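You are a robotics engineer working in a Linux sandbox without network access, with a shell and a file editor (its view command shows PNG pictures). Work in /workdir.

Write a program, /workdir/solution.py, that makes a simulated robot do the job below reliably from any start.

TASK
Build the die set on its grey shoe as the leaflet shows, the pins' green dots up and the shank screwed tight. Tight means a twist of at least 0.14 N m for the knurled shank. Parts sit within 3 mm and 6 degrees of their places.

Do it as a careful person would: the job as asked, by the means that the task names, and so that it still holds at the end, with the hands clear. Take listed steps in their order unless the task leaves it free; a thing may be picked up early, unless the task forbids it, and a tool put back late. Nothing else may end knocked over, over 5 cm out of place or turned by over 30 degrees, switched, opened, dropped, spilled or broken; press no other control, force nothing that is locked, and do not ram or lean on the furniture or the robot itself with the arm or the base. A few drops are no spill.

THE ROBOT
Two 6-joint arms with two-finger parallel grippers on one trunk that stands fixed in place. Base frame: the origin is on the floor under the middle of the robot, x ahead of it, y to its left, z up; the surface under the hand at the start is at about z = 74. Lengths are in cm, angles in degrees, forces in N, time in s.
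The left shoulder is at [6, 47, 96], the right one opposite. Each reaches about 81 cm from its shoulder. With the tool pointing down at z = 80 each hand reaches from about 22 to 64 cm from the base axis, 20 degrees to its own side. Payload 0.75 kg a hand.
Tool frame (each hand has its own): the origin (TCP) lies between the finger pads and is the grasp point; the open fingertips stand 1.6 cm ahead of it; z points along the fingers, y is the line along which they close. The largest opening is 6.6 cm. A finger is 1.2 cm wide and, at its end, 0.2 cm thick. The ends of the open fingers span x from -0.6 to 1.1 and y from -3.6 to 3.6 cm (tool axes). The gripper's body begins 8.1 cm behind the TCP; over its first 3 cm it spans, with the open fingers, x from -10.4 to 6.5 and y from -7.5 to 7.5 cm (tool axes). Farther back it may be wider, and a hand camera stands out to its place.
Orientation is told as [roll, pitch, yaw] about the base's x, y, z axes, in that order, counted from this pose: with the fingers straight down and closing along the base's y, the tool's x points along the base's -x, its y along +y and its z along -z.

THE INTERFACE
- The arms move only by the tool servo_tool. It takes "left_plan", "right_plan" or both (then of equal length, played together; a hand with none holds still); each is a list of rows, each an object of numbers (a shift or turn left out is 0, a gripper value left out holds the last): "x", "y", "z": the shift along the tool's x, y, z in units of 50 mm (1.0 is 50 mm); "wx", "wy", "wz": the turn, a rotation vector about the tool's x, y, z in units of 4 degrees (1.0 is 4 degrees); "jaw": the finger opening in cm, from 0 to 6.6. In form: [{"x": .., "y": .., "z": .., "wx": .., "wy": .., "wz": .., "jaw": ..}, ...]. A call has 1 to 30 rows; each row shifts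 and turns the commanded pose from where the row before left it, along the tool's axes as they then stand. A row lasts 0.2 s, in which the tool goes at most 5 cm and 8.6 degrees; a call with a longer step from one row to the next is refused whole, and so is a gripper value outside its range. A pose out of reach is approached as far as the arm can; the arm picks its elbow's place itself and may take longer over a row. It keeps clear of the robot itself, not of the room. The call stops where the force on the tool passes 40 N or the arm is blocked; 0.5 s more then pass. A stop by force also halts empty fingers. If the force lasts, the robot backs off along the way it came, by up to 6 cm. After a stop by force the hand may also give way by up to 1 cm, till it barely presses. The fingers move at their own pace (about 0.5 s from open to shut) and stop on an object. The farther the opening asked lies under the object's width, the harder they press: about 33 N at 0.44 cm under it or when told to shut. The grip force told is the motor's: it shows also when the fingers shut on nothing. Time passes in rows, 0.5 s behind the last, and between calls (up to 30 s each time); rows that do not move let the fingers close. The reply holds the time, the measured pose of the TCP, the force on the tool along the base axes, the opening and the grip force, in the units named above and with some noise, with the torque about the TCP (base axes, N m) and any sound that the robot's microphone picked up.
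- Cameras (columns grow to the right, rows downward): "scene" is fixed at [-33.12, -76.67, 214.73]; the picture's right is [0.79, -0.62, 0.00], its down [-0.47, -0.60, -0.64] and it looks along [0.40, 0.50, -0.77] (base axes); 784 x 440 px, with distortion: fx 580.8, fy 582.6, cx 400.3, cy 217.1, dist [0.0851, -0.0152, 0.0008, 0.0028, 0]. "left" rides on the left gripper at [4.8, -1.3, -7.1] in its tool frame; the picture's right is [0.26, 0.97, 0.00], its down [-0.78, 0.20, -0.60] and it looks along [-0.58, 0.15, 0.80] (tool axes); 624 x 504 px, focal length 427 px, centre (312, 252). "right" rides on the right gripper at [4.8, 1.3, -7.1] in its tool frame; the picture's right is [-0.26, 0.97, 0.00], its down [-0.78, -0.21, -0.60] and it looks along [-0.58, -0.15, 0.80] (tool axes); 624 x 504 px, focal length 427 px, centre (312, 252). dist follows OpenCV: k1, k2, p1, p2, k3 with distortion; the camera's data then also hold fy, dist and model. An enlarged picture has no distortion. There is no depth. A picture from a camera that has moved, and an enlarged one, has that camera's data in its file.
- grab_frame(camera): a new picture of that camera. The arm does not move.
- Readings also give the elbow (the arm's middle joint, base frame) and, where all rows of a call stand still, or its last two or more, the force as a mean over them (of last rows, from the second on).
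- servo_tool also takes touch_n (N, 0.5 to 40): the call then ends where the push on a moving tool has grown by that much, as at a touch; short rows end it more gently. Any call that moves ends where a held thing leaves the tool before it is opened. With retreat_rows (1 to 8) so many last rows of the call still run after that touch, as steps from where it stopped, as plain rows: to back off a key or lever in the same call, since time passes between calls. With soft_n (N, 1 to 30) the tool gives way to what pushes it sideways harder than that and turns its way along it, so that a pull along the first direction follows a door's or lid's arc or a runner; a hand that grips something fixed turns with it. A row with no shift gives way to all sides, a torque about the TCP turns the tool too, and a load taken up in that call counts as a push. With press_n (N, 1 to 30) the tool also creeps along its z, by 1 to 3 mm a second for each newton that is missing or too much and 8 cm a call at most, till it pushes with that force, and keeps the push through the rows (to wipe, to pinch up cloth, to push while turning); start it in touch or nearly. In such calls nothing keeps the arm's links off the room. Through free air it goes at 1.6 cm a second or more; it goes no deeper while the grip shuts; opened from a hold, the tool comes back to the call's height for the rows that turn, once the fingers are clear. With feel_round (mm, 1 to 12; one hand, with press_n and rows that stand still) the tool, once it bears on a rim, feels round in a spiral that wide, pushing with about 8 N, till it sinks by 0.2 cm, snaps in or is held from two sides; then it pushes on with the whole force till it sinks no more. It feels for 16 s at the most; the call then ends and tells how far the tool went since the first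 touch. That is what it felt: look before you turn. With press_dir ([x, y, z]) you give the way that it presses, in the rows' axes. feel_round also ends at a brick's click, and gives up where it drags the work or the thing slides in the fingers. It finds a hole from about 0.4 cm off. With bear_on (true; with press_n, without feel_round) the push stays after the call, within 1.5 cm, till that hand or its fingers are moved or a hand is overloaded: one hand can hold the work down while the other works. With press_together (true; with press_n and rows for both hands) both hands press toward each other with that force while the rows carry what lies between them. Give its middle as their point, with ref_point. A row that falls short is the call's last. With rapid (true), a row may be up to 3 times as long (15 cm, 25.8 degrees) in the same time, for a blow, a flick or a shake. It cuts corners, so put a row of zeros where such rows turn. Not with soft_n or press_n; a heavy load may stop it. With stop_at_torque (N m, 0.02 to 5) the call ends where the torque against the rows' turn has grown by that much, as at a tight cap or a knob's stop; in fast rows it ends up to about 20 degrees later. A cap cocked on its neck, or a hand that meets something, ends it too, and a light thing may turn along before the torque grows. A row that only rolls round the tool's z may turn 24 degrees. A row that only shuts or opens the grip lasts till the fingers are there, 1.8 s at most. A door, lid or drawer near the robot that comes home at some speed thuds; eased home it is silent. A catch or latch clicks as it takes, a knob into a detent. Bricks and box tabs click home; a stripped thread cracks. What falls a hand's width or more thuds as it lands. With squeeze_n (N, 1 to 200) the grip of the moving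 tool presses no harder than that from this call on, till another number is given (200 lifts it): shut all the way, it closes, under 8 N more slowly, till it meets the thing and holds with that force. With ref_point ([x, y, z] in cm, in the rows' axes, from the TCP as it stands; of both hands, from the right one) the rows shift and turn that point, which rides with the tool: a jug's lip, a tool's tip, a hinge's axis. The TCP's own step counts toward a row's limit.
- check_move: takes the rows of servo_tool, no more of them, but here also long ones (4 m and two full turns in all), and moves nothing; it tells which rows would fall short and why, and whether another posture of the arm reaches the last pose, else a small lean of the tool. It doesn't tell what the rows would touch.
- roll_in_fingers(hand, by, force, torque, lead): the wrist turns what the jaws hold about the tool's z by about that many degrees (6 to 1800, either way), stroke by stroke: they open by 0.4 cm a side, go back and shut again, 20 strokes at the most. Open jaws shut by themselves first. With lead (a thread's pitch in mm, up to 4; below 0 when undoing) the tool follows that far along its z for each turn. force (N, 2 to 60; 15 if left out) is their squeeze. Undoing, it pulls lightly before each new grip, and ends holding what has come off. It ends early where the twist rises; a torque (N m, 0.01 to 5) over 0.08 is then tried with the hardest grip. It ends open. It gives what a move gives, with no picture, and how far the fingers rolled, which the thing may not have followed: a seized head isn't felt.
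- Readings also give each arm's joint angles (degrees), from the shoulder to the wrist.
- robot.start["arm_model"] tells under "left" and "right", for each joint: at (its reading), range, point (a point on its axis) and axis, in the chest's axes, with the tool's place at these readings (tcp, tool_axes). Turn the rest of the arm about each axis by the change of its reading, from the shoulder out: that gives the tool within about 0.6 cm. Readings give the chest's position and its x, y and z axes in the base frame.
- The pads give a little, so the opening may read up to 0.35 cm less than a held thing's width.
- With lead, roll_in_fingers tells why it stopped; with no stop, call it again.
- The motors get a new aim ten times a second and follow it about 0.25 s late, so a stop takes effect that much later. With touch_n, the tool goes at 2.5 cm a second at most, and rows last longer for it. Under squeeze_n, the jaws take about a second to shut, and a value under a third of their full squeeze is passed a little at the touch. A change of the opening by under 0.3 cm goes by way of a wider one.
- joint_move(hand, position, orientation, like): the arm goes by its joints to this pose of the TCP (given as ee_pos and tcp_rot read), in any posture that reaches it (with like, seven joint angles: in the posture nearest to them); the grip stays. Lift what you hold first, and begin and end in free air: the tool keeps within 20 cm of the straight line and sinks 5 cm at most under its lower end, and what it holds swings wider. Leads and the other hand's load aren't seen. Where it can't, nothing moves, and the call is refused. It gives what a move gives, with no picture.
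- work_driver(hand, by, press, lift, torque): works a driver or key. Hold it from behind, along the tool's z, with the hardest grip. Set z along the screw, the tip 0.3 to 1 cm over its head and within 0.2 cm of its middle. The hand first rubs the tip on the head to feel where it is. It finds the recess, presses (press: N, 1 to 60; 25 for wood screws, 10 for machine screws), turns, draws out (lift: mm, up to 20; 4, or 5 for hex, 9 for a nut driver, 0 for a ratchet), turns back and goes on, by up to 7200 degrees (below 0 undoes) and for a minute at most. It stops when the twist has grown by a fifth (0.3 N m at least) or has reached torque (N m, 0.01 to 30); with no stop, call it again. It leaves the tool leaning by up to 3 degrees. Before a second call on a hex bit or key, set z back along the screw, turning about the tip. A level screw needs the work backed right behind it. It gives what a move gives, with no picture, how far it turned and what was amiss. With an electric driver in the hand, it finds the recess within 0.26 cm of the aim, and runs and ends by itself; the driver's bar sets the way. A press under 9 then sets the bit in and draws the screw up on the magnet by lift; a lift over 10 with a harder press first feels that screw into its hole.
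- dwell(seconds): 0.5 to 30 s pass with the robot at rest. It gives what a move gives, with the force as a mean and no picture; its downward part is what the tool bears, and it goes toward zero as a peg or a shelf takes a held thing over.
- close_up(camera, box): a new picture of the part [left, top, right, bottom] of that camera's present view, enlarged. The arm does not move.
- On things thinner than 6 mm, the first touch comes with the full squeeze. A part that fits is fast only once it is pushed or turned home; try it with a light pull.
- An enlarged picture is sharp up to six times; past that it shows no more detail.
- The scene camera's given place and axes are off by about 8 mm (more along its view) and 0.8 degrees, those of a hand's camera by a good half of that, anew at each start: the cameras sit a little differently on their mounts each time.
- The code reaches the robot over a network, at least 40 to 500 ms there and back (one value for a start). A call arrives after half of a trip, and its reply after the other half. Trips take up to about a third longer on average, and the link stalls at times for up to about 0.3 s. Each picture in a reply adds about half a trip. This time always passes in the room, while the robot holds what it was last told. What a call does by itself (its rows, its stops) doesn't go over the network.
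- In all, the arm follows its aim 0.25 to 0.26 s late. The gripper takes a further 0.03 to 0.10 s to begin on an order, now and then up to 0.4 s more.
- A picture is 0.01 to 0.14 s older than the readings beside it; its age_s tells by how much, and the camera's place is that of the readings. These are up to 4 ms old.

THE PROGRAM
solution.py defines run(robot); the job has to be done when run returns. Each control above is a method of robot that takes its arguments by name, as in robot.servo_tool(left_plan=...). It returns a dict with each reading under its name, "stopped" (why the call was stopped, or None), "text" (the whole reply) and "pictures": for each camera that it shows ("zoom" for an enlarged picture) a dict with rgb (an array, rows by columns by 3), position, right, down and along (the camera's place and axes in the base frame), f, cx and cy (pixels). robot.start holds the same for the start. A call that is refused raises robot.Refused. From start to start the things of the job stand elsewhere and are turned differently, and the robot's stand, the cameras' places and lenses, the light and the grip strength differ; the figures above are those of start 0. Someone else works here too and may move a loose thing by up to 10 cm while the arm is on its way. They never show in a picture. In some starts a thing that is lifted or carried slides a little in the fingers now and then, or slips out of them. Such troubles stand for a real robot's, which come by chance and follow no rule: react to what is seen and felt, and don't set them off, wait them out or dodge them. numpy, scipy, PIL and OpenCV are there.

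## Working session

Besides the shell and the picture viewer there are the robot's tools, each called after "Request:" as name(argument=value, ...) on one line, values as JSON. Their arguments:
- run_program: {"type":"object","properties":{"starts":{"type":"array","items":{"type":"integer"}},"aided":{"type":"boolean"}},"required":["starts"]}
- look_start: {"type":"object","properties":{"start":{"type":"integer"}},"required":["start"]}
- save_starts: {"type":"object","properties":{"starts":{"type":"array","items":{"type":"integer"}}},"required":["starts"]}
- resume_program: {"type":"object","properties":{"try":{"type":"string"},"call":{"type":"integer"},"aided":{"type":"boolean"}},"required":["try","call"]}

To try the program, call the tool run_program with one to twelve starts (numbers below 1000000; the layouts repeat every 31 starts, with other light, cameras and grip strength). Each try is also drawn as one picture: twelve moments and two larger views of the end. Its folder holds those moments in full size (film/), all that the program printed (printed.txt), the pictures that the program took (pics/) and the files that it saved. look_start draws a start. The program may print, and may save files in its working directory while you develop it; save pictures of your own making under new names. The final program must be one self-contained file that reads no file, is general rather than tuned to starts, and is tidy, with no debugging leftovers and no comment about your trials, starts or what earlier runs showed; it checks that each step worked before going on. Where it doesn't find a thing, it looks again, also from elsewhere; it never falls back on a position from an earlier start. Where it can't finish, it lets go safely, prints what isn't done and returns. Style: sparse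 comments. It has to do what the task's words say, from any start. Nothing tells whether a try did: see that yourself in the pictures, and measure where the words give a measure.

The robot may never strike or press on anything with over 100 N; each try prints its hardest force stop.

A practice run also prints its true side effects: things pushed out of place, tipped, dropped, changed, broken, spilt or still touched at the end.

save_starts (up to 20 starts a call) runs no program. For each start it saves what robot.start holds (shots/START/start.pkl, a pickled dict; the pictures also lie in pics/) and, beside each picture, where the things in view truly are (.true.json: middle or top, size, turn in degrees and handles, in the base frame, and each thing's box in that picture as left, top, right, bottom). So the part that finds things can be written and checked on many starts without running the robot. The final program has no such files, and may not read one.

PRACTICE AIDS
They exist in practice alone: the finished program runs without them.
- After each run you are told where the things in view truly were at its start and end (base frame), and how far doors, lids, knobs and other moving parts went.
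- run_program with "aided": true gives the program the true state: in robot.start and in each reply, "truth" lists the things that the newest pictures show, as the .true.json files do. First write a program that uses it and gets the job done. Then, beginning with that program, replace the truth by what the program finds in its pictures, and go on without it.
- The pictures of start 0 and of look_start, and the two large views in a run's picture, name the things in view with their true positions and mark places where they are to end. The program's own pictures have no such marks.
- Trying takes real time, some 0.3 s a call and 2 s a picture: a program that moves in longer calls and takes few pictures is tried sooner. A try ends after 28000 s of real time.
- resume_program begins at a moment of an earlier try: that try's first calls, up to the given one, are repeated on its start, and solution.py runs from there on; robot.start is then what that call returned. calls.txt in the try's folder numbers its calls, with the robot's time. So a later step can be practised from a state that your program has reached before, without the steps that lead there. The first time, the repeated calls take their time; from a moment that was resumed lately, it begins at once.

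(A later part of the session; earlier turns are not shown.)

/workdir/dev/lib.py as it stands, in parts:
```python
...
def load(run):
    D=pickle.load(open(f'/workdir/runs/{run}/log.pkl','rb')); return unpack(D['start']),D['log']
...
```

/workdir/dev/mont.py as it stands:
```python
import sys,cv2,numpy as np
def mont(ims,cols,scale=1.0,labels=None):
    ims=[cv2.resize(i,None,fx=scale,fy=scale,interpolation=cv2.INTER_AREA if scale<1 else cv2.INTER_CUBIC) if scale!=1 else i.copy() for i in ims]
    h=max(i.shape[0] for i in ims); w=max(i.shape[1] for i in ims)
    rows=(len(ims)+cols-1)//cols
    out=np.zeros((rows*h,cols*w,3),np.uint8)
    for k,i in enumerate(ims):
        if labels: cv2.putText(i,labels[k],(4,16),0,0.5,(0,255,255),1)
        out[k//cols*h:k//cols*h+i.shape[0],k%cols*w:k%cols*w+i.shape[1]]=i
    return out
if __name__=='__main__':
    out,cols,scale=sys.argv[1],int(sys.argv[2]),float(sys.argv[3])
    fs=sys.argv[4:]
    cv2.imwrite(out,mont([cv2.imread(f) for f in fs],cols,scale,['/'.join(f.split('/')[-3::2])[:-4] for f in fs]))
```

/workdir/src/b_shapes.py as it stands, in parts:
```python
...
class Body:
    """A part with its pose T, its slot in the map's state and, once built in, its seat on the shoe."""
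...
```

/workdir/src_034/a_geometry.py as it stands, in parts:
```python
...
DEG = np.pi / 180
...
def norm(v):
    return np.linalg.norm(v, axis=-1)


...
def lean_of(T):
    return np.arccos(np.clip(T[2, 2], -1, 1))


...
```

```bash
cd /workdir; cat src/c_view.py src/a_geometry.py; cat dev/harness.py dev/x_resume.py dev/x_201.py dev/x_drop.py
```

```text
# ---------------------------------------------------------------- pictures

TIP_Z = 1.62
PAD = np.array([0.24, 0.0, TIP_Z - 0.3])
# A finger's outline, with y counted outward from its tip's inner edge.
FINGER_LINES = np.array([[(-0.25, 0, TIP_Z), (0.72, 0, TIP_Z)], [(-1.92, 0.45, -3), (-0.25, 0, TIP_Z)],
                         [(0.72, 0.22, TIP_Z), (1.46, 1.78, -2)]])
# The finger's faces as rows (a, b, c, d): inside, a x + b y + c (z - TIP_Z) + d < 0.
FINGER_FACES = np.array([(0, 0, 1, 0), (0, -1, -0.097, 0), (0, 1, 0.44, -0.22),
                         (-1, 0, 0.362, -0.25), (1, 0, 0.225, -0.72)])


def ramp(x, a, b):
    return np.clip((x - a) / (b - a), 0, 1)


def sample(image, uv):
    uv = uv.astype(np.float32)
    return cv2.remap(image, uv[..., 0], uv[..., 1], cv2.INTER_LINEAR, borderMode=cv2.BORDER_REPLICATE)


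class View:
    """A hand camera's picture, with the best guess T of where the camera was."""

    def __init__(self, picture, mount, jaw, tint=None):
        self.rgb = cv2.GaussianBlur(picture["rgb"].astype(np.float32), (0, 0), 0.8)
        self.f, self.centre = picture["f"], np.array([picture["cx"], picture["cy"]]) - 0.5
        self.size = np.array(self.rgb.shape[1::-1])
        u, _, v = np.linalg.svd(np.array([picture["right"], picture["down"], picture["along"]], float).T)
        self.told = pose(picture["position"], u @ v)
        self.T, self.mount, self.jaw, self.arm, self.read = self.told, mount, jaw, None, None
        hue = np.log(self.rgb + 8)
        self.tones = {False: np.log(self.rgb + 25), True: 2.5 * hue - 2.4 * hue.mean(2, keepdims=True)}
        self.tint = self.bench_tint(tint)
        self.colours, self.grains, self.heed = {}, {}, np.ones(self.rgb.shape[:2], np.float32)

    @property
    def eye(self):
        return self.T[:3, 3]

    @property
    def tool(self):
        return self.T @ inv(self.mount)

    def chroma(self):
        r, g, b = np.log(self.rgb + 6).transpose(2, 0, 1)
        return np.dstack([r - g, b - g, g])

    def bench_tint(self, earlier):
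        """The bench's chroma and brightness, against which all colours are judged."""
        c = self.chroma()[::4, ::4].reshape(-1, 3)
        green = (c[:, 0] + c[:, 1] < -0.24) & (c[:, 0] + c[:, 1] > -0.8) & (c[:, 2] > 3.9)
        green &= abs(c[:, 0] - c[:, 1]) < 0.6
        if green.mean() < 0.04 and earlier is not None:
            return earlier
        return np.median(c[green] if green.any() else c, axis=0)

    def colour(self, name):
        """How much each pixel looks like the named finish, from 0 to 1."""
        if not self.colours:
            a, b, light = (self.chroma() - self.tint).astype(np.float32).transpose(2, 0, 1)
            grey = ramp(a + b, 0.16, 0.3) * ramp(abs(a - b), 0.55, 0.35) * ramp(a + b, 1.1, 0.85)
            self.colours = {
                "blue": ramp(b - a, 0.45, 0.75) * ramp(b, 0.25, 0.45),
                "red": ramp(a, 0.6, 0.85) * ramp(b, -0.2, 0.0),
                "brass": ramp(a - b, 0.25, 0.5) * ramp(a, 0.12, 0.25) * ramp(b, 0.1, -0.05),
                "green": ramp(-a, 0.08, 0.25) * ramp(b, 0.15, 0.03),
                "black": ramp(light, -0.25, -0.55) * ramp(abs(a - b), 0.55, 0.35) * ramp(a + b, 0.05, 0.2),
                "slate": grey * ramp(light, 0.3, 0.0) * ramp(light, -1.9, -1.5) * ramp(b - a, -0.08, 0.0),
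                "white": grey * ramp(light, -0.3, 0.0),
                "steel": grey * ramp(light, -1.0, -0.6),
                "sheen": ramp(a + b, 0.05, 0.16) * ramp(abs(a - b), 0.5, 0.3) * ramp(light, -1.0, -0.6),
                "bench": ramp(np.hypot(a, b), 0.2, 0.12) * ramp(light, -1.3, -0.9),
            }
        return self.colours[name]

    def project(self, X):
        c = apply(inv(self.T), X)
        return self.f * c[..., :2] / np.maximum(c[..., 2:], 0.5) + self.centre

    def depth(self, X):
        return (X - self.eye) @ self.T[:3, 2]

    def on_level(self, uv, z):
        """Where the pixels' rays meet the height z."""
        uv = (np.asarray(uv, float) - self.centre) / self.f
        ray = np.concatenate([uv, np.ones_like(uv[..., :1])], -1) @ self.T[:3, :3].T
        return self.eye + ray * (z - self.eye[2]) / np.minimum(ray[..., 2:], -0.05)

    def shows(self, X, margin=0.08):
        """Which points lie in the picture and not behind a finger."""
        uv = self.project(X)
        seen = (uv > 3).all(1) & (uv < self.size - 4).all(1) & (self.depth(X) > 1)
        eye, P = self.mount[:3, 3], apply(inv(self.tool), X)
        for side in (1, -1):
            a, b = ((Q * [1, side, 1] - [0, self.jaw / 2, TIP_Z]) @ FINGER_FACES[:, :3].T
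                    + FINGER_FACES[:, 3] - margin for Q in (eye, P))
            t = a / np.where(abs(a - b) < 1e-9, 1e-9, a - b)
            enters, leaves = np.where(a > b, t, 0).max(1), np.where(a < b, t, 1).min(1)
            seen &= np.maximum(enters, 0) >= np.minimum(leaves, 1)
        return seen

    def visible(self, body, X, others):
        seen = self.shows(X)
        for other in [body] + [o for o in others if o is not body]:
            if seen.any():
                seen[seen] = ~other.hides(self.eye, X[seen], -0.045 if other is body else 0.03)
        return seen

    def normals(self, X, along):
        """The pixels of edge points, the edges' normals there and how little they are foreshortened."""
        uv = self.project(X)
        t = (self.project(X + 0.01 * along) - uv) * 100
        return uv, unit(t)[:, ::-1] * [1, -1], norm(t) * self.depth(X) / self.f

    def outline(self, body, others=()):
        """The body's visible edge points and tangents, in its own axes."""
        step = np.clip(4 * self.depth(body.middle) / self.f, 0.15, 0.4) * (1.5 if body.shape.box else 1)
        X, along = map(np.vstack, zip(*body.shape.edges(apply(inv(body.T), self.eye), step)))
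        W = apply(body.T, X)
        keep = self.visible(body, W, others) & (self.normals(W, along @ body.T[:3, :3].T)[2] > 0.2)
        return X[keep], along[keep]

    def find_edges(self, tone, uv, n, spread):
        """How far along each normal the likeliest edge lies, and how clear it is (0 to 1)."""
        k = np.arange(-np.ceil(2.5 * spread) - 2, np.ceil(2.5 * spread) + 2.1, 0.5)
        line, side = uv[:, None] + n[:, None] * k[:, None], (n[:, ::-1] * [1, -1])[:, None]
        profile = sum(sample(tone, line + s * side) for s in (-2, -1, 0, 1, 2)) / 5
        slope = profile[:, 3:] - profile[:, :-3]
        mean = slope.mean(2, keepdims=True)
        power = np.sqrt(mean[..., 0] ** 2 + 2 * ((slope - mean) ** 2).sum(2)) / 1.5
        a, b, c = power[:, :-2], power[:, 1:-1], power[:, 2:]
        at = k[1:-4] + 0.75 + 0.25 * np.clip((c - a) / np.maximum(2 * b - a - c, 1e-6), -1, 1)
        merit = np.where((b >= a) & (b > c), np.maximum(b - 0.006, 0), 0) ** 0.7 * np.exp(-0.5 * (at / spread) ** 2)
        best = np.arange(len(uv)), merit.argmax(1)
        return at[best], ramp(b[best], 0.008, 0.035) * (merit[best] > 0)

    def pulls(self, body, outline, spread):
        """Weighted rows (points, gradients, misses) that draw an outline onto the picture's edges."""
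        X = apply(body.T, outline[0])
        uv, n, _ = self.normals(X, outline[1] @ body.T[:3, :3].T)
        spread = max(spread, 0.12 * body.glints * self.f / self.depth(body.middle))
        miss, clear = self.find_edges(self.tones[body.glints], uv, n, spread)
        z = self.depth(X)
        g = np.c_[n, -(n * (uv - self.centre)).sum(1) / self.f] @ self.T[:3, :3].T * (self.f / z)[:, None]
        noise = np.hypot(0.25 * spread, 0.02 * self.f / z)
        fits = clear / (1 + (miss / (1.5 * noise)) ** 2) ** 2
        share = min(1.0, (36 if body.shape.box else 14) / len(X))
        w = np.sqrt(fits * share) / noise
        return X, g * w[:, None], miss * w, float(np.mean(clear * (abs(miss) < 2 * noise)))

    def grain(self, scale, by_hue=False):
        """The picture's edges at that scale, as the cosine and sine of twice their angle."""
        if (scale, by_hue) not in self.grains:
            tone = cv2.resize(self.tones[by_hue], None, fx=scale, fy=scale, interpolation=cv2.INTER_AREA)
            gx, gy = (cv2.Sobel(tone, cv2.CV_32F, i, 1 - i) / 8 for i in (1, 0))
            xx, yy, xy = (gx * gx).mean(2), (gy * gy).mean(2), (gx * gy).mean(2)
            weight = cv2.resize(self.heed, xx.shape[::-1], interpolation=cv2.INTER_AREA) / (xx + yy + 6e-4)
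            self.grains[scale, by_hue] = [(xx - yy) * weight, 2 * xy * weight]
        return self.grains[scale, by_hue]

    def without(self, known, heed):
        """This view, blind where heed is 0 and to the edges that the known bodies explain."""
        rest, a = copy.copy(self), np.arange(16) * np.pi / 8
        rest.grains, rest.heed = {}, cv2.resize(heed.astype(np.float32), self.size.tolist())
        for body in (b for b in known if self.depth(b.hull).min() > 1):
            shape, patches = body.shape, [body.shape.hull]
            if shape.box:
                patches = [np.array([P - 0.3 * t, P + 0.3 * t]) for P, t in zip(*self.outline(body))]
                patches += [np.c_[x + r * np.cos(a), y + r * np.sin(a), z + 0 * a] for x, y, r, z in shape.rings]
                patches += [list(itertools.product(*mark)) for mark in shape.marks]
            for X in patches:
                corners = cv2.convexHull(np.rint(self.project(apply(body.T, X))).astype(np.int32))
                cv2.fillConvexPoly(rest.heed, corners, 0)
                cv2.polylines(rest.heed, [corners], True, 0, int(0.25 * self.f / self.depth(body.middle)) + 3)
        return rest

    def search(self, body, reach, others=(), turns=(0.0,), detail=None, by_hue=True):
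        """Slides the body's outline and colour over the picture, up to reach pixels, at detail pixels a cm.

        Gives the best score (0 to 1), the shift in pixels and the turn about the upright.
        """
        X, along = self.outline(body, others)
        if len(X) < 8:
            return 0.0, np.zeros(2), 0.0
        finish, patch = body.finish()
        patch = patch[self.visible(body, apply(body.T, patch), others)]
        detail = detail or (7 if body.shape.box or body.glints else 13)
        scale = min(1.0, 0.05 * max(1, round(20 * detail * self.depth(body.middle) / self.f)))
        colour = cv2.resize(self.colour(finish), None, fx=scale, fy=scale, interpolation=cv2.INTER_AREA)
        r = int(reach * scale) + 1
        maps = [np.pad(m, r + 2) for m in self.grain(scale, by_hue and body.glints) + [colour]]

        def slide(image, uv, weights):
            total = np.zeros((2 * r + 1, 2 * r + 1), np.float32)
            at = np.clip(np.rint((uv + 0.5) * scale - 0.5), -2, np.array(colour.shape[::-1]) + 1).astype(int) + 2
            for (u, v), w in zip(at, weights):
                total += w * image[v:v + 2 * r + 1, u:u + 2 * r + 1]
            return total / max(1, len(at))

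        k = np.arange(-r, r + 1) / r
        far = 0.06 * (k[:, None] ** 2 + k ** 2)
        best = (-1.0, np.zeros(2), 0.0)
        for turn in turns:
            T = body.turned(turn)
            uv, n, _ = self.normals(apply(T, X), along @ T[:3, :3].T)
            score = slide(maps[0], uv, n[:, 0] ** 2 - n[:, 1] ** 2) + slide(maps[1], uv, 2 * n[:, 0] * n[:, 1])
            if len(patch) > 5:
                score *= 0.35 + 0.65 * ramp(slide(maps[2], self.project(apply(T, patch)), np.ones(len(patch))), 0, 0.6)
            v, u = np.unravel_index((score - far).argmax(), score.shape)
            if score[v, u] > best[0]:
                best = (float(score[v, u]), np.array([u - r, v - r]) / scale, turn)
        return best

    def draw_on(self, body, reach, *options):
        """Moves the body on its level, by up to so many cm, to where the search finds it."""
        uv = self.project(body.middle)
        body.score, slid, turn = self.search(body, reach * self.f / max(8.0, self.depth(body.middle)), *options)
        body.T = shifted(body.turned(turn), self.on_level(uv + slid, body.middle[2]) - body.middle)
"""Builds the die set: finds the parts with the hand cameras and sets them in one by one."""
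import collections
import contextlib
import copy
import itertools

import cv2
import numpy as np

DEG = np.pi / 180
UP = np.array([0.0, 0.0, 1.0])
DOWN = np.diag([-1.0, 1.0, -1.0])
TABLE = 74.0


class Trouble(Exception):
    """A step did not work out."""


# ---------------------------------------------------------------- geometry

def norm(v):
    return np.linalg.norm(v, axis=-1)


def unit(v):
    v = np.asarray(v, float)
    return v / np.maximum(norm(v), 1e-12)[..., None]


def rot(v):
    return cv2.Rodrigues(np.array(v, float))[0]


def rot_y(a):
    return rot([0, a, 0])


def rot_z(a):
    return rot([0, 0, a])


def wrap(a, period=2 * np.pi):
    return (a + period / 2) % period - period / 2


def pose(p, R=None):
    T = np.eye(4)
    T[:3, 3] = p
    if R is not None:
        T[:3, :3] = R
    return T


def inv(T):
    return pose(-T[:3, :3].T @ T[:3, 3], T[:3, :3].T)


def apply(T, X):
    return np.asarray(X, float) @ T[:3, :3].T + T[:3, 3]


def shifted(T, d):
    return pose(T[:3, 3] + d, T[:3, :3])


def nudged(T, d):
    """T shifted by d[:3] and turned about its own origin by d[3:]."""
    return pose(T[:3, 3] + d[:3], rot(d[3:6]) @ T[:3, :3])


def gap(A, B):
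    """The nudge that takes A to B."""
    return np.r_[B[:3, 3] - A[:3, 3], cv2.Rodrigues(B[:3, :3] @ A[:3, :3].T)[0].ravel()]


def yaw_of(T):
    return np.arctan2(T[1, 0], T[0, 0])


def lean_of(T):
    return np.arccos(np.clip(T[2, 2], -1, 1))


def hand_axes(heading, lean=0.0):
    """Fingers down, leaning outward along the heading, closing level."""
    return rot_z(heading) @ rot_y(-lean) @ DOWN


import pickle, time, os, traceback
np.set_printoptions(precision=2, suppress=True, linewidth=200)
KIND={'passed pin':'pin','die spring':'spring','guide bush':'bush','die button':'button','stop post':'post','top plate':'plate','round punch':'punch','knurled shank':'shank','punch holder':'holder','die shoe':'shoe'}
LOG=[]; _dbg=open('dbg.txt','w')
NOTE={}
def dbg(*a,**k):
    NOTE.update(k)
    if a: print(f'[{len(LOG)}]',*a,file=_dbg,flush=True)
def _pack(r):
    r=dict(r)
    if r.get('pictures'): r['pictures']={k:{**p,'rgb':cv2.imencode('.png',p['rgb'])[1]} for k,p in r['pictures'].items()}
    return r
class Rec:
    def __init__(s,robot): s._r=robot; s.start=robot.start; s.Refused=robot.Refused; s.truth=robot.start.get('truth')
    def __getattr__(s,name):
        def f(**k):
            if len([1 for l in LOG if l[0]=='grab_frame'])>330: raise RuntimeError('too many pictures')
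            r=getattr(s._r,name)(**k); LOG.append((name,k,_pack(r)))
            if r.get('pictures'): s.truth=r.get('truth')
            if r.get('stopped'): dbg('STOPPED',r['stopped'])
            return r
        return f
def draw(view,bodies,k=1.5):
    im=cv2.resize(np.clip(view.rgb,0,255).astype(np.uint8)[...,::-1],None,fx=k,fy=k,interpolation=cv2.INTER_CUBIC)
    im=(255*(im/255.)**.75).astype(np.uint8)
    for b in bodies:
        if view.depth(b.middle)<2: continue
        X,_=view.outline(b,bodies)
        for u in view.project(apply(b.T,X)): cv2.circle(im,tuple(int(x) for x in np.rint(((u+.5)*k-.5)*8)),7,(0,0,255),-1,cv2.LINE_AA,3)
    cv2.putText(im,str(len(LOG)),(5,28),0,1,(0,255,255),2)
    return im
_update=Map.update
def _u(s,view,*a,**k):
    t=time.time(); f=_update(s,view,*a,**k); os.makedirs('o',exist_ok=True)
    cv2.imwrite(f'o/{len(LOG):04d}.jpg',draw(view,s.bodies),[1,85])
    dbg('PIC',view.arm.side,f'{time.time()-t:.1f}s',' '.join(f"{b.kind}:{b.score:.2f}/{b.fit:.2f}" for b in f),'| absent',[(b.kind,round(b.score,2)) for b in NOTE['absent']])
    VIEWS[len(LOG)]=(view.arm.side,view.T,view.mount,view.jaw,view.tint,[(b.kind,b.T) for b in s.bodies],s.leaflet.T)
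    return f
Map.update=_u; VIEWS={}
try: main=run
except NameError: pass
def run(robot):
    try: main(Rec(robot))
    except Exception: dbg('CRASH',traceback.format_exc()); print('CRASH',traceback.format_exc()[-300:])
    finally: pickle.dump(dict(start=_pack(robot.start),log=LOG,views=VIEWS),open('log.pkl','wb'))
def tru(job,body):
    c=[t for t in job.robot.truth or [] if KIND.get(t['name'])==body.kind]
    if not c: return 'not in truth'
    t=min(c,key=lambda t:norm(np.array(t['centre'])-body.middle)); return t['centre'],t['foot_top_z'],t['tilt'],t['yaw']
class _P(pickle.Pickler):
    def persistent_id(s,o):
        if isinstance(o,Rec): return ('robot',0)
        if isinstance(o,View): return ('none',0)
        if isinstance(o,Shape): return ('shape',[k for k in SHAPES if SHAPES[k] is o][0])
        if isinstance(o,type) and globals().get(o.__name__) is o: return ('class',o.__name__)
def _ck(f):
    def g(job,*a,**k):
        os.makedirs('ck',exist_ok=True)
        with open(f'ck/{len(LOG)}.pkl','wb') as h: _P(h).dump(job.__dict__)
        return f(job,*a,**k)
    return g
Job.empty_hands=_ck(Job.empty_hands); Job.tighten=_ck(Job.tighten)
def _init(job,robot):
    class U(pickle.Unpickler):
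        def persistent_load(s,p): return {'robot':lambda:robot,'none':lambda:None,'shape':lambda:SHAPES[p[1]],'class':lambda:globals()[p[1]]}[p[0]]()
    run,call=open('/workdir/dev/resume.txt').read().split()
    job.__dict__.update(U(open(f'/workdir/runs/{run}/ck/{call}.pkl','rb')).load()); LOG.extend([('skip',{},{})]*int(call))
Job.__init__=_init; Job.survey=lambda job:None
Arm.stops=0
_i0=Job.__init__
def _i(job,robot):
    _i0(job,robot)
    for arm in job.arms: arm.take(robot.start)
    job.out,job.finds=job.arms[0],[]; job.world.lose(job.world.of('button')[0]); job.world.lost['button']=np.array([38.,13.])
Job.__init__=_i
_call=Arm.call; _D={'rng':None,'n':collections.Counter()}
P_DROP=dict(button=.3,post=.4,pin=.3,spring=.15,bush=.2,plate=.25,punch=.35,shank=.5)
def _c(arm,name,**k):
    rng=_D['rng']=_D['rng'] or np.random.default_rng(int(abs(arm.robot.start['left_ee_pos'][0])*1000+abs(arm.robot.start['pictures']['left']['position'][1])*977))
    rows=k.get(arm.side+'_plan',[])
    if arm.held and len(rows)>=9 and sum(abs(r.get('x',0))+abs(r.get('y',0)) for r in rows)>2 and not _D['n'][arm.held.kind] and rng.random()<P_DROP[arm.held.kind]:
        _D['n'][arm.held.kind]+=1; j=int(rng.integers(1,len(rows)-2)); rows=[dict(r) for r in rows[:j+2]]+[{'x':0.}]*2+[{'jaw':0.}]*4
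        rows[j]['jaw']=min(6.6,arm.jaw+.6); dbg('DROP',arm.held.kind,j)
        r=_call(arm,name,**{arm.side+'_plan':rows[:30]}); r['stopped']='drop'; return r
    return _call(arm,name,**k)
Arm.call=_c
```

```bash
cd /workdir; cat src/d_arm.py; cat dev/lib.py dev/bench.py dev/t_inq.py dev/r_inq.py dev/inq dev/s
```

```text
# ---------------------------------------------------------------- the arms

OPEN = 6.6
# How far each joint's aim leads it when it has just moved, and how far at the most before it moves.
LEAD = np.array([0.17, 0.85, 0.33, 0.15, 0.1, 0.17]) * DEG
STICK = np.array([0.4, 1.1, 0.6, 0.6, 0.5, 0.6]) * DEG
WHOLE_ARM, WRIST, SHOULDER = [1] * 6, [0, 0, 0, 1, 1, 1], [0, 1, 0, 0, 0, 0]
# How far each joint gives, in radians per N cm.
SOFTNESS = DEG / np.array([150, 240, 210, 20, 38, 12])
# The upper front edge (x, z) of the room round its own stand that the robot keeps the hands out of.
STAND = np.array([16.9, 83.4])
# What is unknown about an arm: joint zeros, give under weight, base shift, camera mount, the rest.
ZEROS, GIVE, BASE, MOUNT, REST = slice(0, 6), slice(6, 9), slice(9, 12), slice(12, 18), slice(18, 24)
ARM_SPREAD = np.r_[np.array([1, 0.8, 0.8, 2.5, 2.5, 2.5, 0.3, 0.3, 0.4]) * DEG, [0.6] * 3,
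                   [0.4] * 3, [0.5 * DEG] * 3, [0.05] * 3, [0.15 * DEG] * 3]


class Arm:
    """One arm: its readings, its aim, and what has been learnt about where it truly is."""

    def __init__(self, robot, side):
        self.robot, self.side = robot, side
        self.sign = 1 if side == "left" else -1
        model = robot.start["arm_model"][side]
        points = np.array(model["point"] + [model["tcp"]])
        self.shoulder = points[1] + robot.start["chest position"]
        self.links = norm(np.diff(points[[1, 3, 5, 7]], axis=0))
        self.take(robot.start)
        self.balls, self.lead, self.wary, self.stops = hand_balls(self, OPEN), np.zeros(6), 0.0, 0
        self.errors, self.slot = np.zeros(len(ARM_SPREAD)), None
        first = View(robot.start["pictures"][side], np.eye(4), self.jaw)
        self.nominal = pose([4.81, -1.26 * self.sign, -7.09], self.read[:3, :3].T @ first.told[:3, :3])
        self.tint, self.pairs = first.tint, []
        self.looked_from = self.reading_at(first)
        self.held, self.grip = None, None

    def take(self, reply):
        roll, pitch, yaw = np.array(reply[self.side + "_tcp_rot"]) * DEG
        self.read = pose(reply[self.side + "_ee_pos"], rot_z(yaw) @ rot_y(pitch) @ rot([roll, 0, 0]) @ DOWN)
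        self.jaw = reply[self.side + "_gripper_width"]
        self.force = np.array(reply[self.side + "_wrist_force"])
        self.reply = reply

    def forward(self, q):
        """The tool's pose, and a point on each joint's axis with that axis."""
        axes, R = [], np.eye(3)
        for angle, turn in zip(q, (rot_z, rot_y, rot_y, rot_z, rot_y, rot_z)):
            R = R @ turn(angle)
            axes.append(R)
        elbow = self.shoulder + self.links[0] * axes[1][:, 2]
        wrist = elbow + self.links[1] * axes[2][:, 2]
        return (pose(wrist + self.links[2] * R[:, 2], R), np.array([self.shoulder] * 2 + [elbow] + [wrist] * 3),
                np.array([A[:, i] for A, i in zip(axes, (2, 1, 1, 2, 1, 2))]))

    def joints(self, T):
        upper, fore, hand = self.links
        w = T[:3, 3] - hand * T[:3, 2] - self.shoulder
        bend = np.arccos(np.clip((w @ w - upper ** 2 - fore ** 2) / (2 * upper * fore), -1, 1))
        swivel = np.arctan2(w[1], w[0])
        lift = np.arctan2(np.hypot(w[0], w[1]), w[2]) - np.arctan2(fore * np.sin(bend), upper + fore * np.cos(bend))
        M = (rot_z(swivel) @ rot_y(lift + bend)).T @ T[:3, :3]
        return np.array([swivel, lift, bend, np.arctan2(M[1, 2], M[0, 2]), np.arccos(np.clip(M[2, 2], -1, 1)),
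                         np.arctan2(M[2, 1], -M[2, 0])])

    def jacobian(self, q, point):
        _, points, axes = self.forward(q)
        return np.c_[np.cross(axes, point - points), axes].T

    def error_map(self, read):
        """The matrix that takes the arm's errors to the nudge from the read pose to the true one."""
        q = self.joints(read)
        J = self.jacobian(q, read[:3, 3])
        weight = np.sin([q[1], q[1] + q[2], q[1] + q[2] + q[4]])
        return np.c_[J, J[:, [1, 2, 4]] * weight, np.eye(6)[:, :3], np.zeros((6, 6)), np.eye(6)]

    def true(self, read):
        return nudged(read, self.error_map(read) @ self.errors)

    def reading_for(self, T):
        read = T
        for _ in range(3):
            read = nudged(read, gap(self.true(read), T))
        return read

    @property
    def tool(self):
        return self.true(self.read)

    @property
    def mount(self):
        return nudged(self.nominal, self.errors[MOUNT])

    @property
    def drag(self):
        """The joints' leads in this posture: the shoulder's friction grows as the arm reaches out."""
        return LEAD * np.where(SHOULDER, np.sqrt(norm(self.read[:2, 3] - self.shoulder[:2]) / 52), 1)

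    def heading_to(self, p):
        return np.arctan2(p[1] - self.shoulder[1], p[0] - self.shoulder[0])

    def spare(self, T):
        """About how many degrees the joints have to spare with the tool truly at T."""
        read = nudged(T, -self.error_map(T) @ self.errors)
        q = self.joints(read) / DEG
        X = apply(read, self.balls[:, :3])
        beyond = X[:, ::2] - STAND
        stand = norm(np.maximum(beyond, 0)) + np.minimum(beyond.max(1), 0)
        room = (np.minimum(stand, norm(X[:, :2] - self.shoulder[:2]) - 7) - self.balls[:, 3]).min()
        return min(81 - q[1], min((q[2] - 17) / 2.5, 4 * room) - self.wary, 155 - q[2], 110 - abs(q[3]), q[4] - 2,
                   125 - q[4], 172 - abs(q[5]))

    def within_reach(self, T):
        """The pose drawn toward the shoulder as far as a stretched arm needs."""
        wrist = apply(T, [0, 0, -self.links[2]]) - self.shoulder
        limit = np.sqrt(max((self.links[:2].sum() - 2.5) ** 2 - wrist[2] ** 2, 400))
        return shifted(T, unit(wrist * [1, 1, 0]) * min(0, limit - norm(wrist[:2])))

    def call(self, name, **arguments):
        self.take(getattr(self.robot, name)(**arguments))
        return self.reply

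    def send(self, goals, step=4.0, turn=8.0, wait=0, jaw=None, touching=False, **options):
        """Moves from the read pose through the given ones. Gives why the move was stopped, or None."""
        rows, aim, before = [], self.read, self.joints(self.read)
        for goal in goals:
            d, bends = gap(aim, goal), [self.joints(T)[2] + 0.05 for T in (aim, goal)]
            n = int(max(norm(d[:3]) / step, norm(d[3:]) / DEG / turn, 32 * np.ptp(np.log(bends)) / step)) + 1
            for _ in range(n):
                values = np.r_[d[:3] @ aim[:3, :3] / 5, d[3:] @ aim[:3, :3] / (4 * DEG)] / n
                rows.append(dict(zip(("x", "y", "z", "wx", "wy", "wz"), values.tolist())))
                aim = nudged(aim, d / n)
        rows += [{"x": 0.0} for _ in range(wait)]
        if jaw is not None:
            rows[0]["jaw"] = float(jaw)
        for i in range(0, len(rows), 30):
            stopped = self.call("servo_tool", **{self.side + "_plan": rows[i:i + 30]}, **options)["stopped"]
            if stopped:
                self.lead, self.stops = np.zeros(6), self.stops + 1
                return stopped
        went = wrap(self.joints(self.read) - before)
        self.lead = self.lead + wrap(self.joints(aim) - before) - went
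        if not touching:
            self.lead = np.where(abs(went) > 0.25 * DEG, np.sign(went) * self.drag, np.clip(self.lead, -STICK, STICK))
        return None

    def edge_to(self, T, point=PAD, using=WHOLE_ARM, push=0.0, stir=0.0, touching=False, step=1.0):
        """One small move toward the true pose T that allows for the joints' friction.

        It leaves the tool's point pushing down with so many newtons, after stirring it round by so many cm.
        """
        tool, q = self.tool, self.joints(self.read)
        wanted = np.r_[apply(T, point) - apply(tool, point), gap(tool, T)[3:]]
        J = self.jacobian(q, apply(self.read, point))
        weight = np.array([1, 1, 0, 0.1, 0.1, 3] if using is WRIST else
                          [0, 0, 1, 0, 0, 0] if using is SHOULDER else [1, 1, 1, 10, 10, 10])
        A = J * weight[:, None] * using
        dq = np.linalg.solve(A.T @ A + 0.3 * np.eye(6), A.T @ (weight * wanted)) - push * J[2] * SOFTNESS
        moving = ramp(abs(dq), 0.04 * DEG, 0.16 * DEG)
        take_up = moving * np.sign(dq) * self.drag - self.lead
        if not touching:
            take_up[(moving > 0.5) & (abs(dq) < 0.45 * DEG) & (take_up * dq < 0)] = 0
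        first, last = (nudged(self.read, self.jacobian(q, self.read[:3, 3]) @ d) for d in (take_up, take_up + dq))
        goals = [first] if abs(take_up[1]) > 0.5 * DEG and not push else []
        if stir:
            goals += [shifted(last, stir * r * np.array([np.cos(k), np.sin(k), 0]))
                      for k, r in enumerate((0.5, 1, 1, 1, 1, 1, 1, 0.8, 0.6, 0.4, 0.2))]
        return self.send(goals + [last], step=step, turn=3.0, touching=touching)

    def swoop(self, point):
        """How the tool's point moves as the shoulder alone lowers it by a cm."""
        v = self.jacobian(self.joints(self.read), apply(self.read, point))[:3, 1]
        return v / -v[2]

    def settle(self, T, point=PAD, within=0.06, rise=0.15, tries=12):
        """Closes in on the true pose T till the tool's point is that near to it sideways and in height."""
        for attempt in range(tries):
            tool, ease = self.tool, 1 + 0.07 * attempt
            high = (apply(tool, point) - apply(T, point))[2]
            level = abs(high) < rise * ease
            goal = shifted(T, -self.swoop(point) * (high if level else np.clip(high, 0, rise / 2)))
            miss = norm((apply(goal, point) - apply(tool, point))[:2])
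            square = norm(gap(tool, T)[3:]) < max(0.7, 5 * within) * DEG * ease
            if level and square and miss < within * ease:
                return True
            if self.edge_to(goal, point, WRIST if level and square and miss < 0.18 else WHOLE_ARM):
                break
        return False

    def roll(self, angle, step=20 * DEG, **options):
        """Turns the tool about its own axis. Gives why it was stopped, or None."""
        return self.send([self.read @ pose(0, rot_z(angle * k / 3)) for k in (1, 2, 3)], turn=step / DEG, **options)

    def twist(self):
        """The torque with which the wrist turns the tool clockwise, friction included."""
        return -np.mean([self.call("dwell", seconds=0.5)[self.side + "_torque"] for _ in range(3)], axis=0) @ self.read[:3, 2]

    def reading_at(self, view):
        """The read pose for a picture, by how the camera's told place has gone with the readings so far."""
        R, eye = view.told[:3, :3] @ self.nominal[:3, :3].T, view.told[:3, 3]
        self.pairs.append(np.c_[R, np.eye(3), eye - self.read[:3, 3]])
        rows = np.vstack(self.pairs)
        return pose(eye - rows[-3:, :6] @ np.linalg.lstsq(rows[:, :6], rows[:, 6], rcond=None)[0], R)

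    def picture(self):
        view = View(self.robot.grab_frame(camera=self.side)["pictures"][self.side], self.mount, self.jaw, self.tint)
        view.arm, view.read, self.tint = self, self.reading_at(view), view.tint
        return view

    def place_camera(self, view):
        """Sets the view's pose by what is known now. Gives its nudge for each of the arm's errors."""
        tool, J = self.true(view.read), self.error_map(view.read)
        view.mount = self.mount
        view.T = tool @ view.mount
        J[:3] += np.cross(J[3:].T, view.eye - tool[:3, 3]).T
        J[:, MOUNT] = np.kron(np.eye(2), tool[:3, :3])
        return J


def fit_mount(arm, views):
    """The camera's nudge on its mount, with its covariance, from the fingers' outlines."""
    t = np.linspace(0.1, 0.9, 12)[:, None]
    points = np.vstack([a + (b - a) * t for a, b in FINGER_LINES])
    along = np.repeat(unit(FINGER_LINES[:, 1] - FINGER_LINES[:, 0]), len(t), axis=0)
    prior, d = np.diag(ARM_SPREAD[MOUNT] ** -2.0), np.zeros(6)
    for reach in (60, 45, 30, 20, 12, 8, 5, 3, 3):
        H, g = prior.copy(), -prior @ d
        for view, side in itertools.product(views, (1, -1)):
            view.T = nudged(arm.nominal, d)
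            X = (points + [0, view.jaw / 2, 0]) * [1, side, 1]
            uv, n, _ = view.normals(X, along * [1, side, 1] * side)
            k = np.arange(-reach, reach + 0.1, 0.25)
            line, width = uv[:, None] + n[:, None] * k[:, None], n[:, None] * (1 + reach / 20)
            inner, outer = (sample(view.rgb, line + s * width)[..., 1] for s in (-1, 1))
            step = (outer - inner) / (outer + inner + 30 if reach > 6 else 150)
            miss, z = k[step.argmax(1)], view.depth(X)
            good = (step.max(1) > 0.1) & (abs(miss) < reach) & (uv > 4).all(1) & (uv < view.size - 5).all(1)
            G = np.c_[n, -(n * (uv - view.centre)).sum(1) / view.f] @ view.T[:3, :3].T * (view.f / z)[:, None]
            J = -np.c_[G, np.cross(X - view.eye, G)]
            w = good / (1 + (4 * miss / reach) ** 2) / max(1.0, reach / 5) ** 2
            H, g = H + J.T @ (J * w[:, None]), g + J.T @ (w * miss)
        d = d + np.linalg.solve(H, g)
    return d, np.linalg.inv(H)


import glob,pickle,sys,os,json,time
sys.path.insert(0,'/workdir/dev')
for _f in sorted(glob.glob('/workdir/src/*.py')): exec(compile(open(_f).read(),_f,'exec'))
from mont import mont
np.set_printoptions(precision=3,suppress=True,linewidth=170)
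KIND={'passed pin':'pin','die spring':'spring','guide bush':'bush','die button':'button','stop post':'post','top plate':'plate','round punch':'punch','knurled shank':'shank','punch holder':'holder','die shoe':'shoe'}
def true_things(s):
    out=[]
    for ss in (s%31,s%31+31):
      for c in ('scene','left','right'):
        try: T=json.load(open(f'/workdir/shots/{ss}/pics/000_{c}.true.json'))['things']
        except: continue
        for t in T:
            if not any(o['name']==t['name'] and norm(np.array(o['centre'])-t['centre'])<1 for o in out): out.append(t)
    return out
def true_bodies(s):
    return [Body(KIND[t['name']],pose([*t['centre'][:2],t['foot_top_z'][0]],rot_z(t['yaw']*DEG))) for t in true_things(s) if t['name'] in KIND]
def nominal_mount(h):
    s=1 if h=='left' else -1
    u,_,v=np.linalg.svd(np.array([[.2559*s,.9667,0],[-.7758,.2054*s,-.5966],[-.5767,.1527*s,.8026]]).T)
    return pose([4.81,-1.26*s,-7.09],u@v)
def draw(view,bodies,k=2,others=None,img=None):
    im=cv2.resize(np.clip(view.rgb if img is None else img,0,255).astype(np.uint8)[...,::-1],None,fx=k,fy=k,interpolation=cv2.INTER_CUBIC)
    im=(255*(im/255.)**.75).astype(np.uint8)
    for b in bodies:
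        X,_=view.outline(b,bodies if others is None else others)
        for u in view.project(apply(b.T,X)): cv2.circle(im,tuple(int(x) for x in np.rint(((u+.5)*k-.5)*8)),5,(0,0,255),-1,cv2.LINE_AA,3)
    return im
def unpack(r):
    if r.get('pictures'): r={**r,'pictures':{k:{**p,'rgb':cv2.imdecode(p['rgb'],1)} for k,p in r['pictures'].items()}}
    return r
def load(run):
    D=pickle.load(open(f'/workdir/runs/{run}/log.pkl','rb')); return unpack(D['start']),D['log']
class Fake:
    def __init__(s,start): s.start=start
NOTE={}
def dbg(*a,**k):
    NOTE.update(k)
    if a: print(*a)

def checkpoint(run,call):
    class U(pickle.Unpickler):
        def persistent_load(s,p): return {'robot':lambda:None,'none':lambda:None,'shape':lambda:SHAPES[p[1]],'class':lambda:globals()[p[1]]}[p[0]]()
    job=Job.__new__(Job); job.__dict__.update(U(open(f'/workdir/runs/{run}/ck/{call}.pkl','rb')).load()); return job
from lib import *
class W: pass
def seqs():
    for s in pickle.load(open('/workdir/dev/seqs.pkl','rb')):
        if s['kind'] not in os.environ.get('K',s['kind']): continue
        s['real']=bool(s['true']) and bool(norm(s['at']-s['true'])<3.5+3*(s['kind']=='plate')); s['name']=f"{s['run'][:3]}/{s['run'][-3:]}/{s['views'][0][0]}"
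        yield s
def open_view(r):
    i,(side,T,mount,jaw,tint,bodies,leaf),p=r
    v=View({**p,'rgb':cv2.imdecode(p['rgb'],1)},mount,jaw,tint); v.T=T; v.n=i
    w=W(); w.bodies=[Body(*b) for b in bodies]; w.front=20; w.leaflet=Leaflet(); w.leaflet.T=leaf
    return v,w
"""t_inq.py part(0|1): runs Inquiry on the logged sequences -> dev/inq{part}.pkl"""
from bench import *
out=[]
for k,s in enumerate(seqs()):
    if k%2!=int(sys.argv[1]): continue
    at=np.array(s['true']) if s['real'] else s['at']; q=None; res=[]; t0=time.time()
    for r in s['views'][:3]:
        v,w=open_view(r); w.bodies=[b for b in w.bodies if not(b.kind==s['kind'] and norm(b.middle-at)<3)]
        seats=[h.T@pose([x,0,4-SPIGOT[s['kind']]]) for h in w.bodies if h.kind=='holder' for x in (-6,6) if s['kind'] in SPIGOT]
        seats+=[h.T@pose(p) for h in w.bodies if h.kind=='shoe' for kk,p,_ in STEPS if kk==s['kind']]
        q=q or Inquiry(w,s['kind'],seats); q.world=w
        b=q.add(v,v.project(at)); res.append((b.T,quality(b),[merit(x) for x in q.rivals[:2]]))
    im=draw(v,[b],1,w.bodies); r=int((1.5+b.shape.span)*v.f/v.depth(at))
    im=cv2.resize(cv2.getRectSubPix(im,(2*r,2*r),tuple(map(float,v.project(b.middle)))),(180,180),interpolation=cv2.INTER_AREA)
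    cv2.putText(im,f"{s['name']} {quality(b):.2f}",(2,12),0,.42,(0,255,255),1)
    out.append(({**s,'views':None},res,im,time.time()-t0))
pickle.dump(out,open(f'/workdir/dev/inq{sys.argv[1]}.pkl','wb'))
from lib import *
A=sum((pickle.load(open(f'/workdir/dev/inq{i}.pkl','rb')) for i in (0,1)),[]); R=collections.defaultdict(list); ims=[]
for s,res,im,t in A:
    b=Body(s['kind'],res[-1][0]); lean=lean_of(b.T)/DEG
    ok=s['true'] and norm(b.middle-s['true'])<1.3 and (abs(lean-s['tilt'])<12 or s['kind']=='spring' and abs(180-lean-s['tilt'])<12)
    key='ok' if ok else 'WRONG' if s['real'] else 'phantom'
    R[s['kind'],key].append((res[-1][1],f"{res[-1][1]:.2f}"+'L'*bool(b.glints)+(f"[{s['name']} e{norm(b.middle-s['true']):.1f} {lean:.0f}/{s['tilt']:.0f}]" if key=='WRONG' else '')))
    if key=='WRONG' or key=='phantom' and res[-1][1]>.5 or key=='ok' and res[-1][1]<.7: cv2.putText(im,key+' '+s['kind'],(2,172),0,.45,(0,255,255),1); ims.append(im)
for k in sorted(R): print(*k,' '.join(x for _,x in sorted(R[k])[-14:]))
print('time',max(a[3] for a in A)); cv2.imwrite('/workdir/v/a.png',mont(ims[:30],10,1))
#!/bin/bash
cd /workdir; export OMP_NUM_THREADS=1 OPENBLAS_NUM_THREADS=1; python3 dev/t_inq.py 0 & python3 dev/t_inq.py 1; wait; python3 dev/r_inq.py
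#!/bin/bash
# s NNN [all]: notable lines of a batch
for r in /workdir/runs/$1_*; do echo "## $(basename $r) $(tail -1 $r/dbg.txt | cut -c1-90)"; /workdir/dev/d $r | grep -E "TROUBLE|strained|STOPPED|SLID|home [1-9]|CRASH|DROP${2:+|$2}" | grep -v "torque grew" | sed -E 's/([0-9]\.[0-9]{2})[0-9]+/\1/g' | cut -c1-130 | head -${3:-14}; done
```

```bash
cd /workdir; cat > dev/r_inq2.py <<'E'
from lib import *
A=sum((pickle.load(open(f'/workdir/dev/inq{i}.pkl','rb')) for i in (0,1)),[])
for real in (True,False):
  print('REAL' if real else 'PHANTOM')
  R=collections.defaultdict(list)
  for s,res,im,t in A:
    if s['real']!=real: continue
    def f(r):
        b=Body(s['kind'],r[0]); lean=lean_of(b.T)/DEG
        ok=s['true'] and norm(b.middle-s['true'])<1.3 and (abs(lean-s['tilt'])<12 or s['kind']=='spring' and abs(180-lean-s['tilt'])<12)
        return f"{r[1]*100:.0f}"+('' if ok or not real else '!')
    R[s['kind']].append('/'.join(map(f,res)))
  for k in R: print(' ',k,' '.join(R[k]))
E
python3 dev/r_inq2.py; ls dev; cat dev/t_gl.py | head -40
```

```text
REAL
  spring 98/94 71/94/97 117/104 103/95 99/98/102! 96/101/93 106/103/107 88/103/109 116/116 117!/115! 115/117
  post 77/92/93 62/63/74 115!/117
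  punch 47/61 50/55/65 56/58 73/73 84/77 105/105 39!/48/60 40/50/55 77/72 64/67 100/95 54/77
  bush 111/113/113 116/118 117/112 117/102
  pin 68/83/87 81/96/100 70/78 97/103/104 130/111 29!/113 101/92 80/85/93 76/90/93 74/97/98 114/107 143/130
  button 137/121/121 120/123/120 117/118 55!/78!/83! 129/127 102!/110! 54/53/56 47/49/60 103/113 108/109/110 63/66/64 63/74/70 54/47/61
  shank 129/128/131 120/108/107 104/118 98/65/85 125/130 122/123/122 120/121
  plate 117/120 102!/104! 118/121/122 122/114/114 104/102/82 120/123 116/119
PHANTOM
  punch 13/7/7 0/3/0
  plate 20/27 72/42 19/34 23/0
  shank 30/16/32 60/48/41 31/30/32 22/40/32
  button 43/31/34 40/30/33 1/2 34/22 0/-0/0 0/0 44/26 19/26 37/35/41 0/19/11 0/0 49/16/22 -0/3 0/0 0/0 49/27/31 0/0 15/17/14 54/42 31/22/24 38/15/10 2/0/0 0/0/1 0/0/0 23/21 0/0/0 -0/-0 21/7/5 41/20/14 5/2/2 -0/-0 44/26 32/30
band.py
bench.py
bodyfit.py
build.py
d
ed.py
errm.py
exq.py
fing.py
fits.py
fr.py
fr2.py
fr3.py
fr4.py
harness.py
held.py
inq
inq0.pkl
inq1.pkl
jl.py
k0.py
lib.py
meet.py
mkseq.py
mnt.py
mont.py
oc.py
ov.py
over.py
plan_all.py
plan_drop.py
posefit.py
poses.pkl
r_inq.py
r_inq2.py
rd.py
reach.py
replay8.py
resume.txt
s
seqs.pkl
shapefit.py
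shots.py
slides.py
standfit.py
standfit2.py
sv.py
t1.py
t2.py
t3.py
t_201.py
t_disc.py
t_ex.py
t_front.py
t_gl.py
t_held.py
t_held2.py
t_ident.py
t_inq.py
t_slide.py
told.py
tx.py
x_201.py
x_drop.py
x_probe.py
x_restore.py
x_resume.py
x_screw.py
x_screw2.py
x_stand.py
x_step.py
x_survey.py
x_try.py
yaws.py
from bench import *
A={s['name']:res for i in (0,1) for s,res,_,_ in pickle.load(open(f'/workdir/dev/inq{i}.pkl','rb'))}
rng=np.random.default_rng(0); R=collections.defaultdict(list); g0=View.grain
def both(s,scale,by_hue=False):
    if by_hue and MIX: return [(a+b)/2 for a,b in zip(g0(s,scale,False),g0(s,scale,True))]
    return g0(s,scale,by_hue)
View.grain=both
for s in seqs():
    if not s['real'] or s['name'] not in A: continue
    for r,(T,q,_) in list(zip(s['views'],A[s['name']]))[1:]:
        b=Body(s['kind'],A[s['name']][-1][0] if '034' in s['name'] else T)
        if not b.glints: continue
        v,w=open_view(r); known=[o for o in w.bodies if not(o.kind==s['kind'] and norm(o.middle-b.middle)<3)]
        fit_alone(v,b,known,np.diag(spread_of(.3,.1,3,8)**-2.),b.middle)
        c=Body(b.kind,shifted(b.T,np.r_[rng.normal(0,.5,2),0]))
        for name,d,h,MIX in (('hue7',7,1,0),('hue12',12,1,0),('lum13',13,0,0),('lum17',17,0,0),('mix9',9,1,1),('mix13',13,1,1),('mix17',17,1,1)):
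            k=v.f/v.depth(b.middle); sc,slid,_=v.search(c,2.2*k,known,detail=d,by_hue=h)
            R[s['kind'],name].append((sc,norm(v.project(c.middle)+slid-v.project(b.middle))/k))
for k in sorted(R):
    a=np.array(R[k]); print(k,len(a),'score',np.percentile(a[:,0],[0,25,50]).round(2),'err',np.sort(a[:,1])[-4:].round(2))
```

```bash
cd /workdir; cat dev/mkseq.py; ls runs | tr '\n' ' '; du -sh runs; cat dev/t_201.py | head -30
```

```text
"""collects examine sequences into dev/seqs.pkl"""
from lib import *
import re
out=[]
def rec(D,i): return (i,D['views'][i],D['log'][i-1][2]['pictures'][D['views'][i][0]])
for run in sorted(glob.glob('/workdir/runs/0[23]*')):
    if not os.path.exists(run+'/dbg.txt') or int(run.split('/')[-1][:3])<21: continue
    L=open(run+'/dbg.txt').read()
    if 'examine' not in L and 'SHOT' not in L: continue
    try: D=pickle.load(open(run+'/log.pkl','rb'))
    except Exception: continue
    cur=None; mine=[]
    for l in L.splitlines():
        m=re.match(r'\[(\d+)\] SHOT (\w+) (\[.*\]) (\S+) (\S+)',l)
        if m:
            i,c=int(m[1]),eval(m[3])
            if cur is None or cur['true']!=c: cur=dict(run=run[-12:],kind=m[2],true=c,tilt=float(m[4]),at=np.array(c),views=[]); mine.append(cur)
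            if i in D['views'] and not any(v[0]==i for v in cur['views']): cur['views'].append(rec(D,i))
            continue
        m=re.search(r'\[(\d+)\]  examine (\w+) \[(.*?)\] (\S+) (\S+) (?:\(\[(.*?)\], \[.*?\], (\S+),)?',l)
        if m and int(m[1]) in D['views']:
            i,p=int(m[1]),np.array(m[3].split(),float)
            if cur is None or cur['kind']!=m[2] or i-cur['views'][-1][0]>3 or norm(p-cur['at'])>5:
                cur=dict(run=run[-12:],kind=m[2],true=m[6] and eval('['+m[6]+']'),tilt=m[7] and float(m[7]),at=p,views=[]); mine.append(cur)
            cur['views'].append(rec(D,i))
    for s in mine:
        if len(s['views'])>1 and sum(o['run']==s['run'] and o['kind']==s['kind'] and norm(o['at']-s['at'])<3 for o in out)<1: out.append(s)
D=pickle.load(open('/workdir/runs/034_start201/log.pkl','rb'))
for ii in ((72,246,215),(36,55,70),(215,268,246)): out.append(dict(run='034_start201',kind='button',true=[32.8,-10,75.4],tilt=90,at=np.array([32.8,-10,75.4]),views=[rec(D,i) for i in ii]))
pickle.dump(out,open('/workdir/dev/seqs.pkl','wb'))
print(collections.Counter((s['kind'],bool(s['true']) and bool(norm(s['at']-s['true'])<3.5)) for s in out))
002_start1 004_start1 005_start10 006_start1 008_start1 008_start12 008_start27 008_start9 009_start27 010_start62 010_start63 011_start47 012_start47 013_start48 014_start47 015_start47 016_start47 017_start35 017_start47 018_start47 019_start47 020_start100 020_start101 020_start102 020_start103 021_start104 021_start105 021_start106 021_start107 022_start102 022_start103 022_start108 022_start109 023_start103 023_start109 023_start117 023_start119 024_start1 025_start103 025_start117 025_start119 025_start125 025_start127 025_start128 026_start119 026_start127 026_start134 026_start135 026_start136 026_start138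 027_start140 027_start141 027_start142 027_start143 028_start143 029_start155 029_start157 029_start160 029_start161 029_start168 029_start175 029_start176 030_start177 030_start178 030_start180 030_start182 030_start183 030_start184 030_start185 031_start178 031_start180 031_start190 031_start191 032_start200 032_start201 033_start201 034_start201 6.6G	runs
from shots import *
D=pickle.load(open('runs/034_start201/log.pkl','rb'))
t=np.array([32.8,-10.4,75.4]); ims=[]
class W: pass
for i in map(int,sys.argv[1:]):
    v=view_of(D,i); w=W(); w.bodies=v.bodies; w.front=20; w.leaflet=Leaflet(); w.leaflet.T=v.leaf
    uv=v.project(t); S=strangers(v,'button',w); t0=time.time()
    b=identify(v,'button',uv,v.bodies)
    print(i,uv.round(),[s.round() for s in S],b.middle,round(lean_of(b.T)/DEG),'q',round(quality(b),2),'rest',round(can_rest(b,v.bodies),2),round(time.time()-t0,1))
    im=draw(v,[b],2,v.bodies); r=int(5*v.f/v.depth(t))*2; c=cv2.resize(cv2.getRectSubPix(im,(2*r,2*r),tuple(map(float,2*uv))),(230,230),interpolation=cv2.INTER_AREA); cv2.putText(c,f'{i} {quality(b):.2f}',(2,14),0,.5,(0,255,255),1); ims.append(c)
cv2.imwrite('v/a.png',mont(ims,8,1))
```

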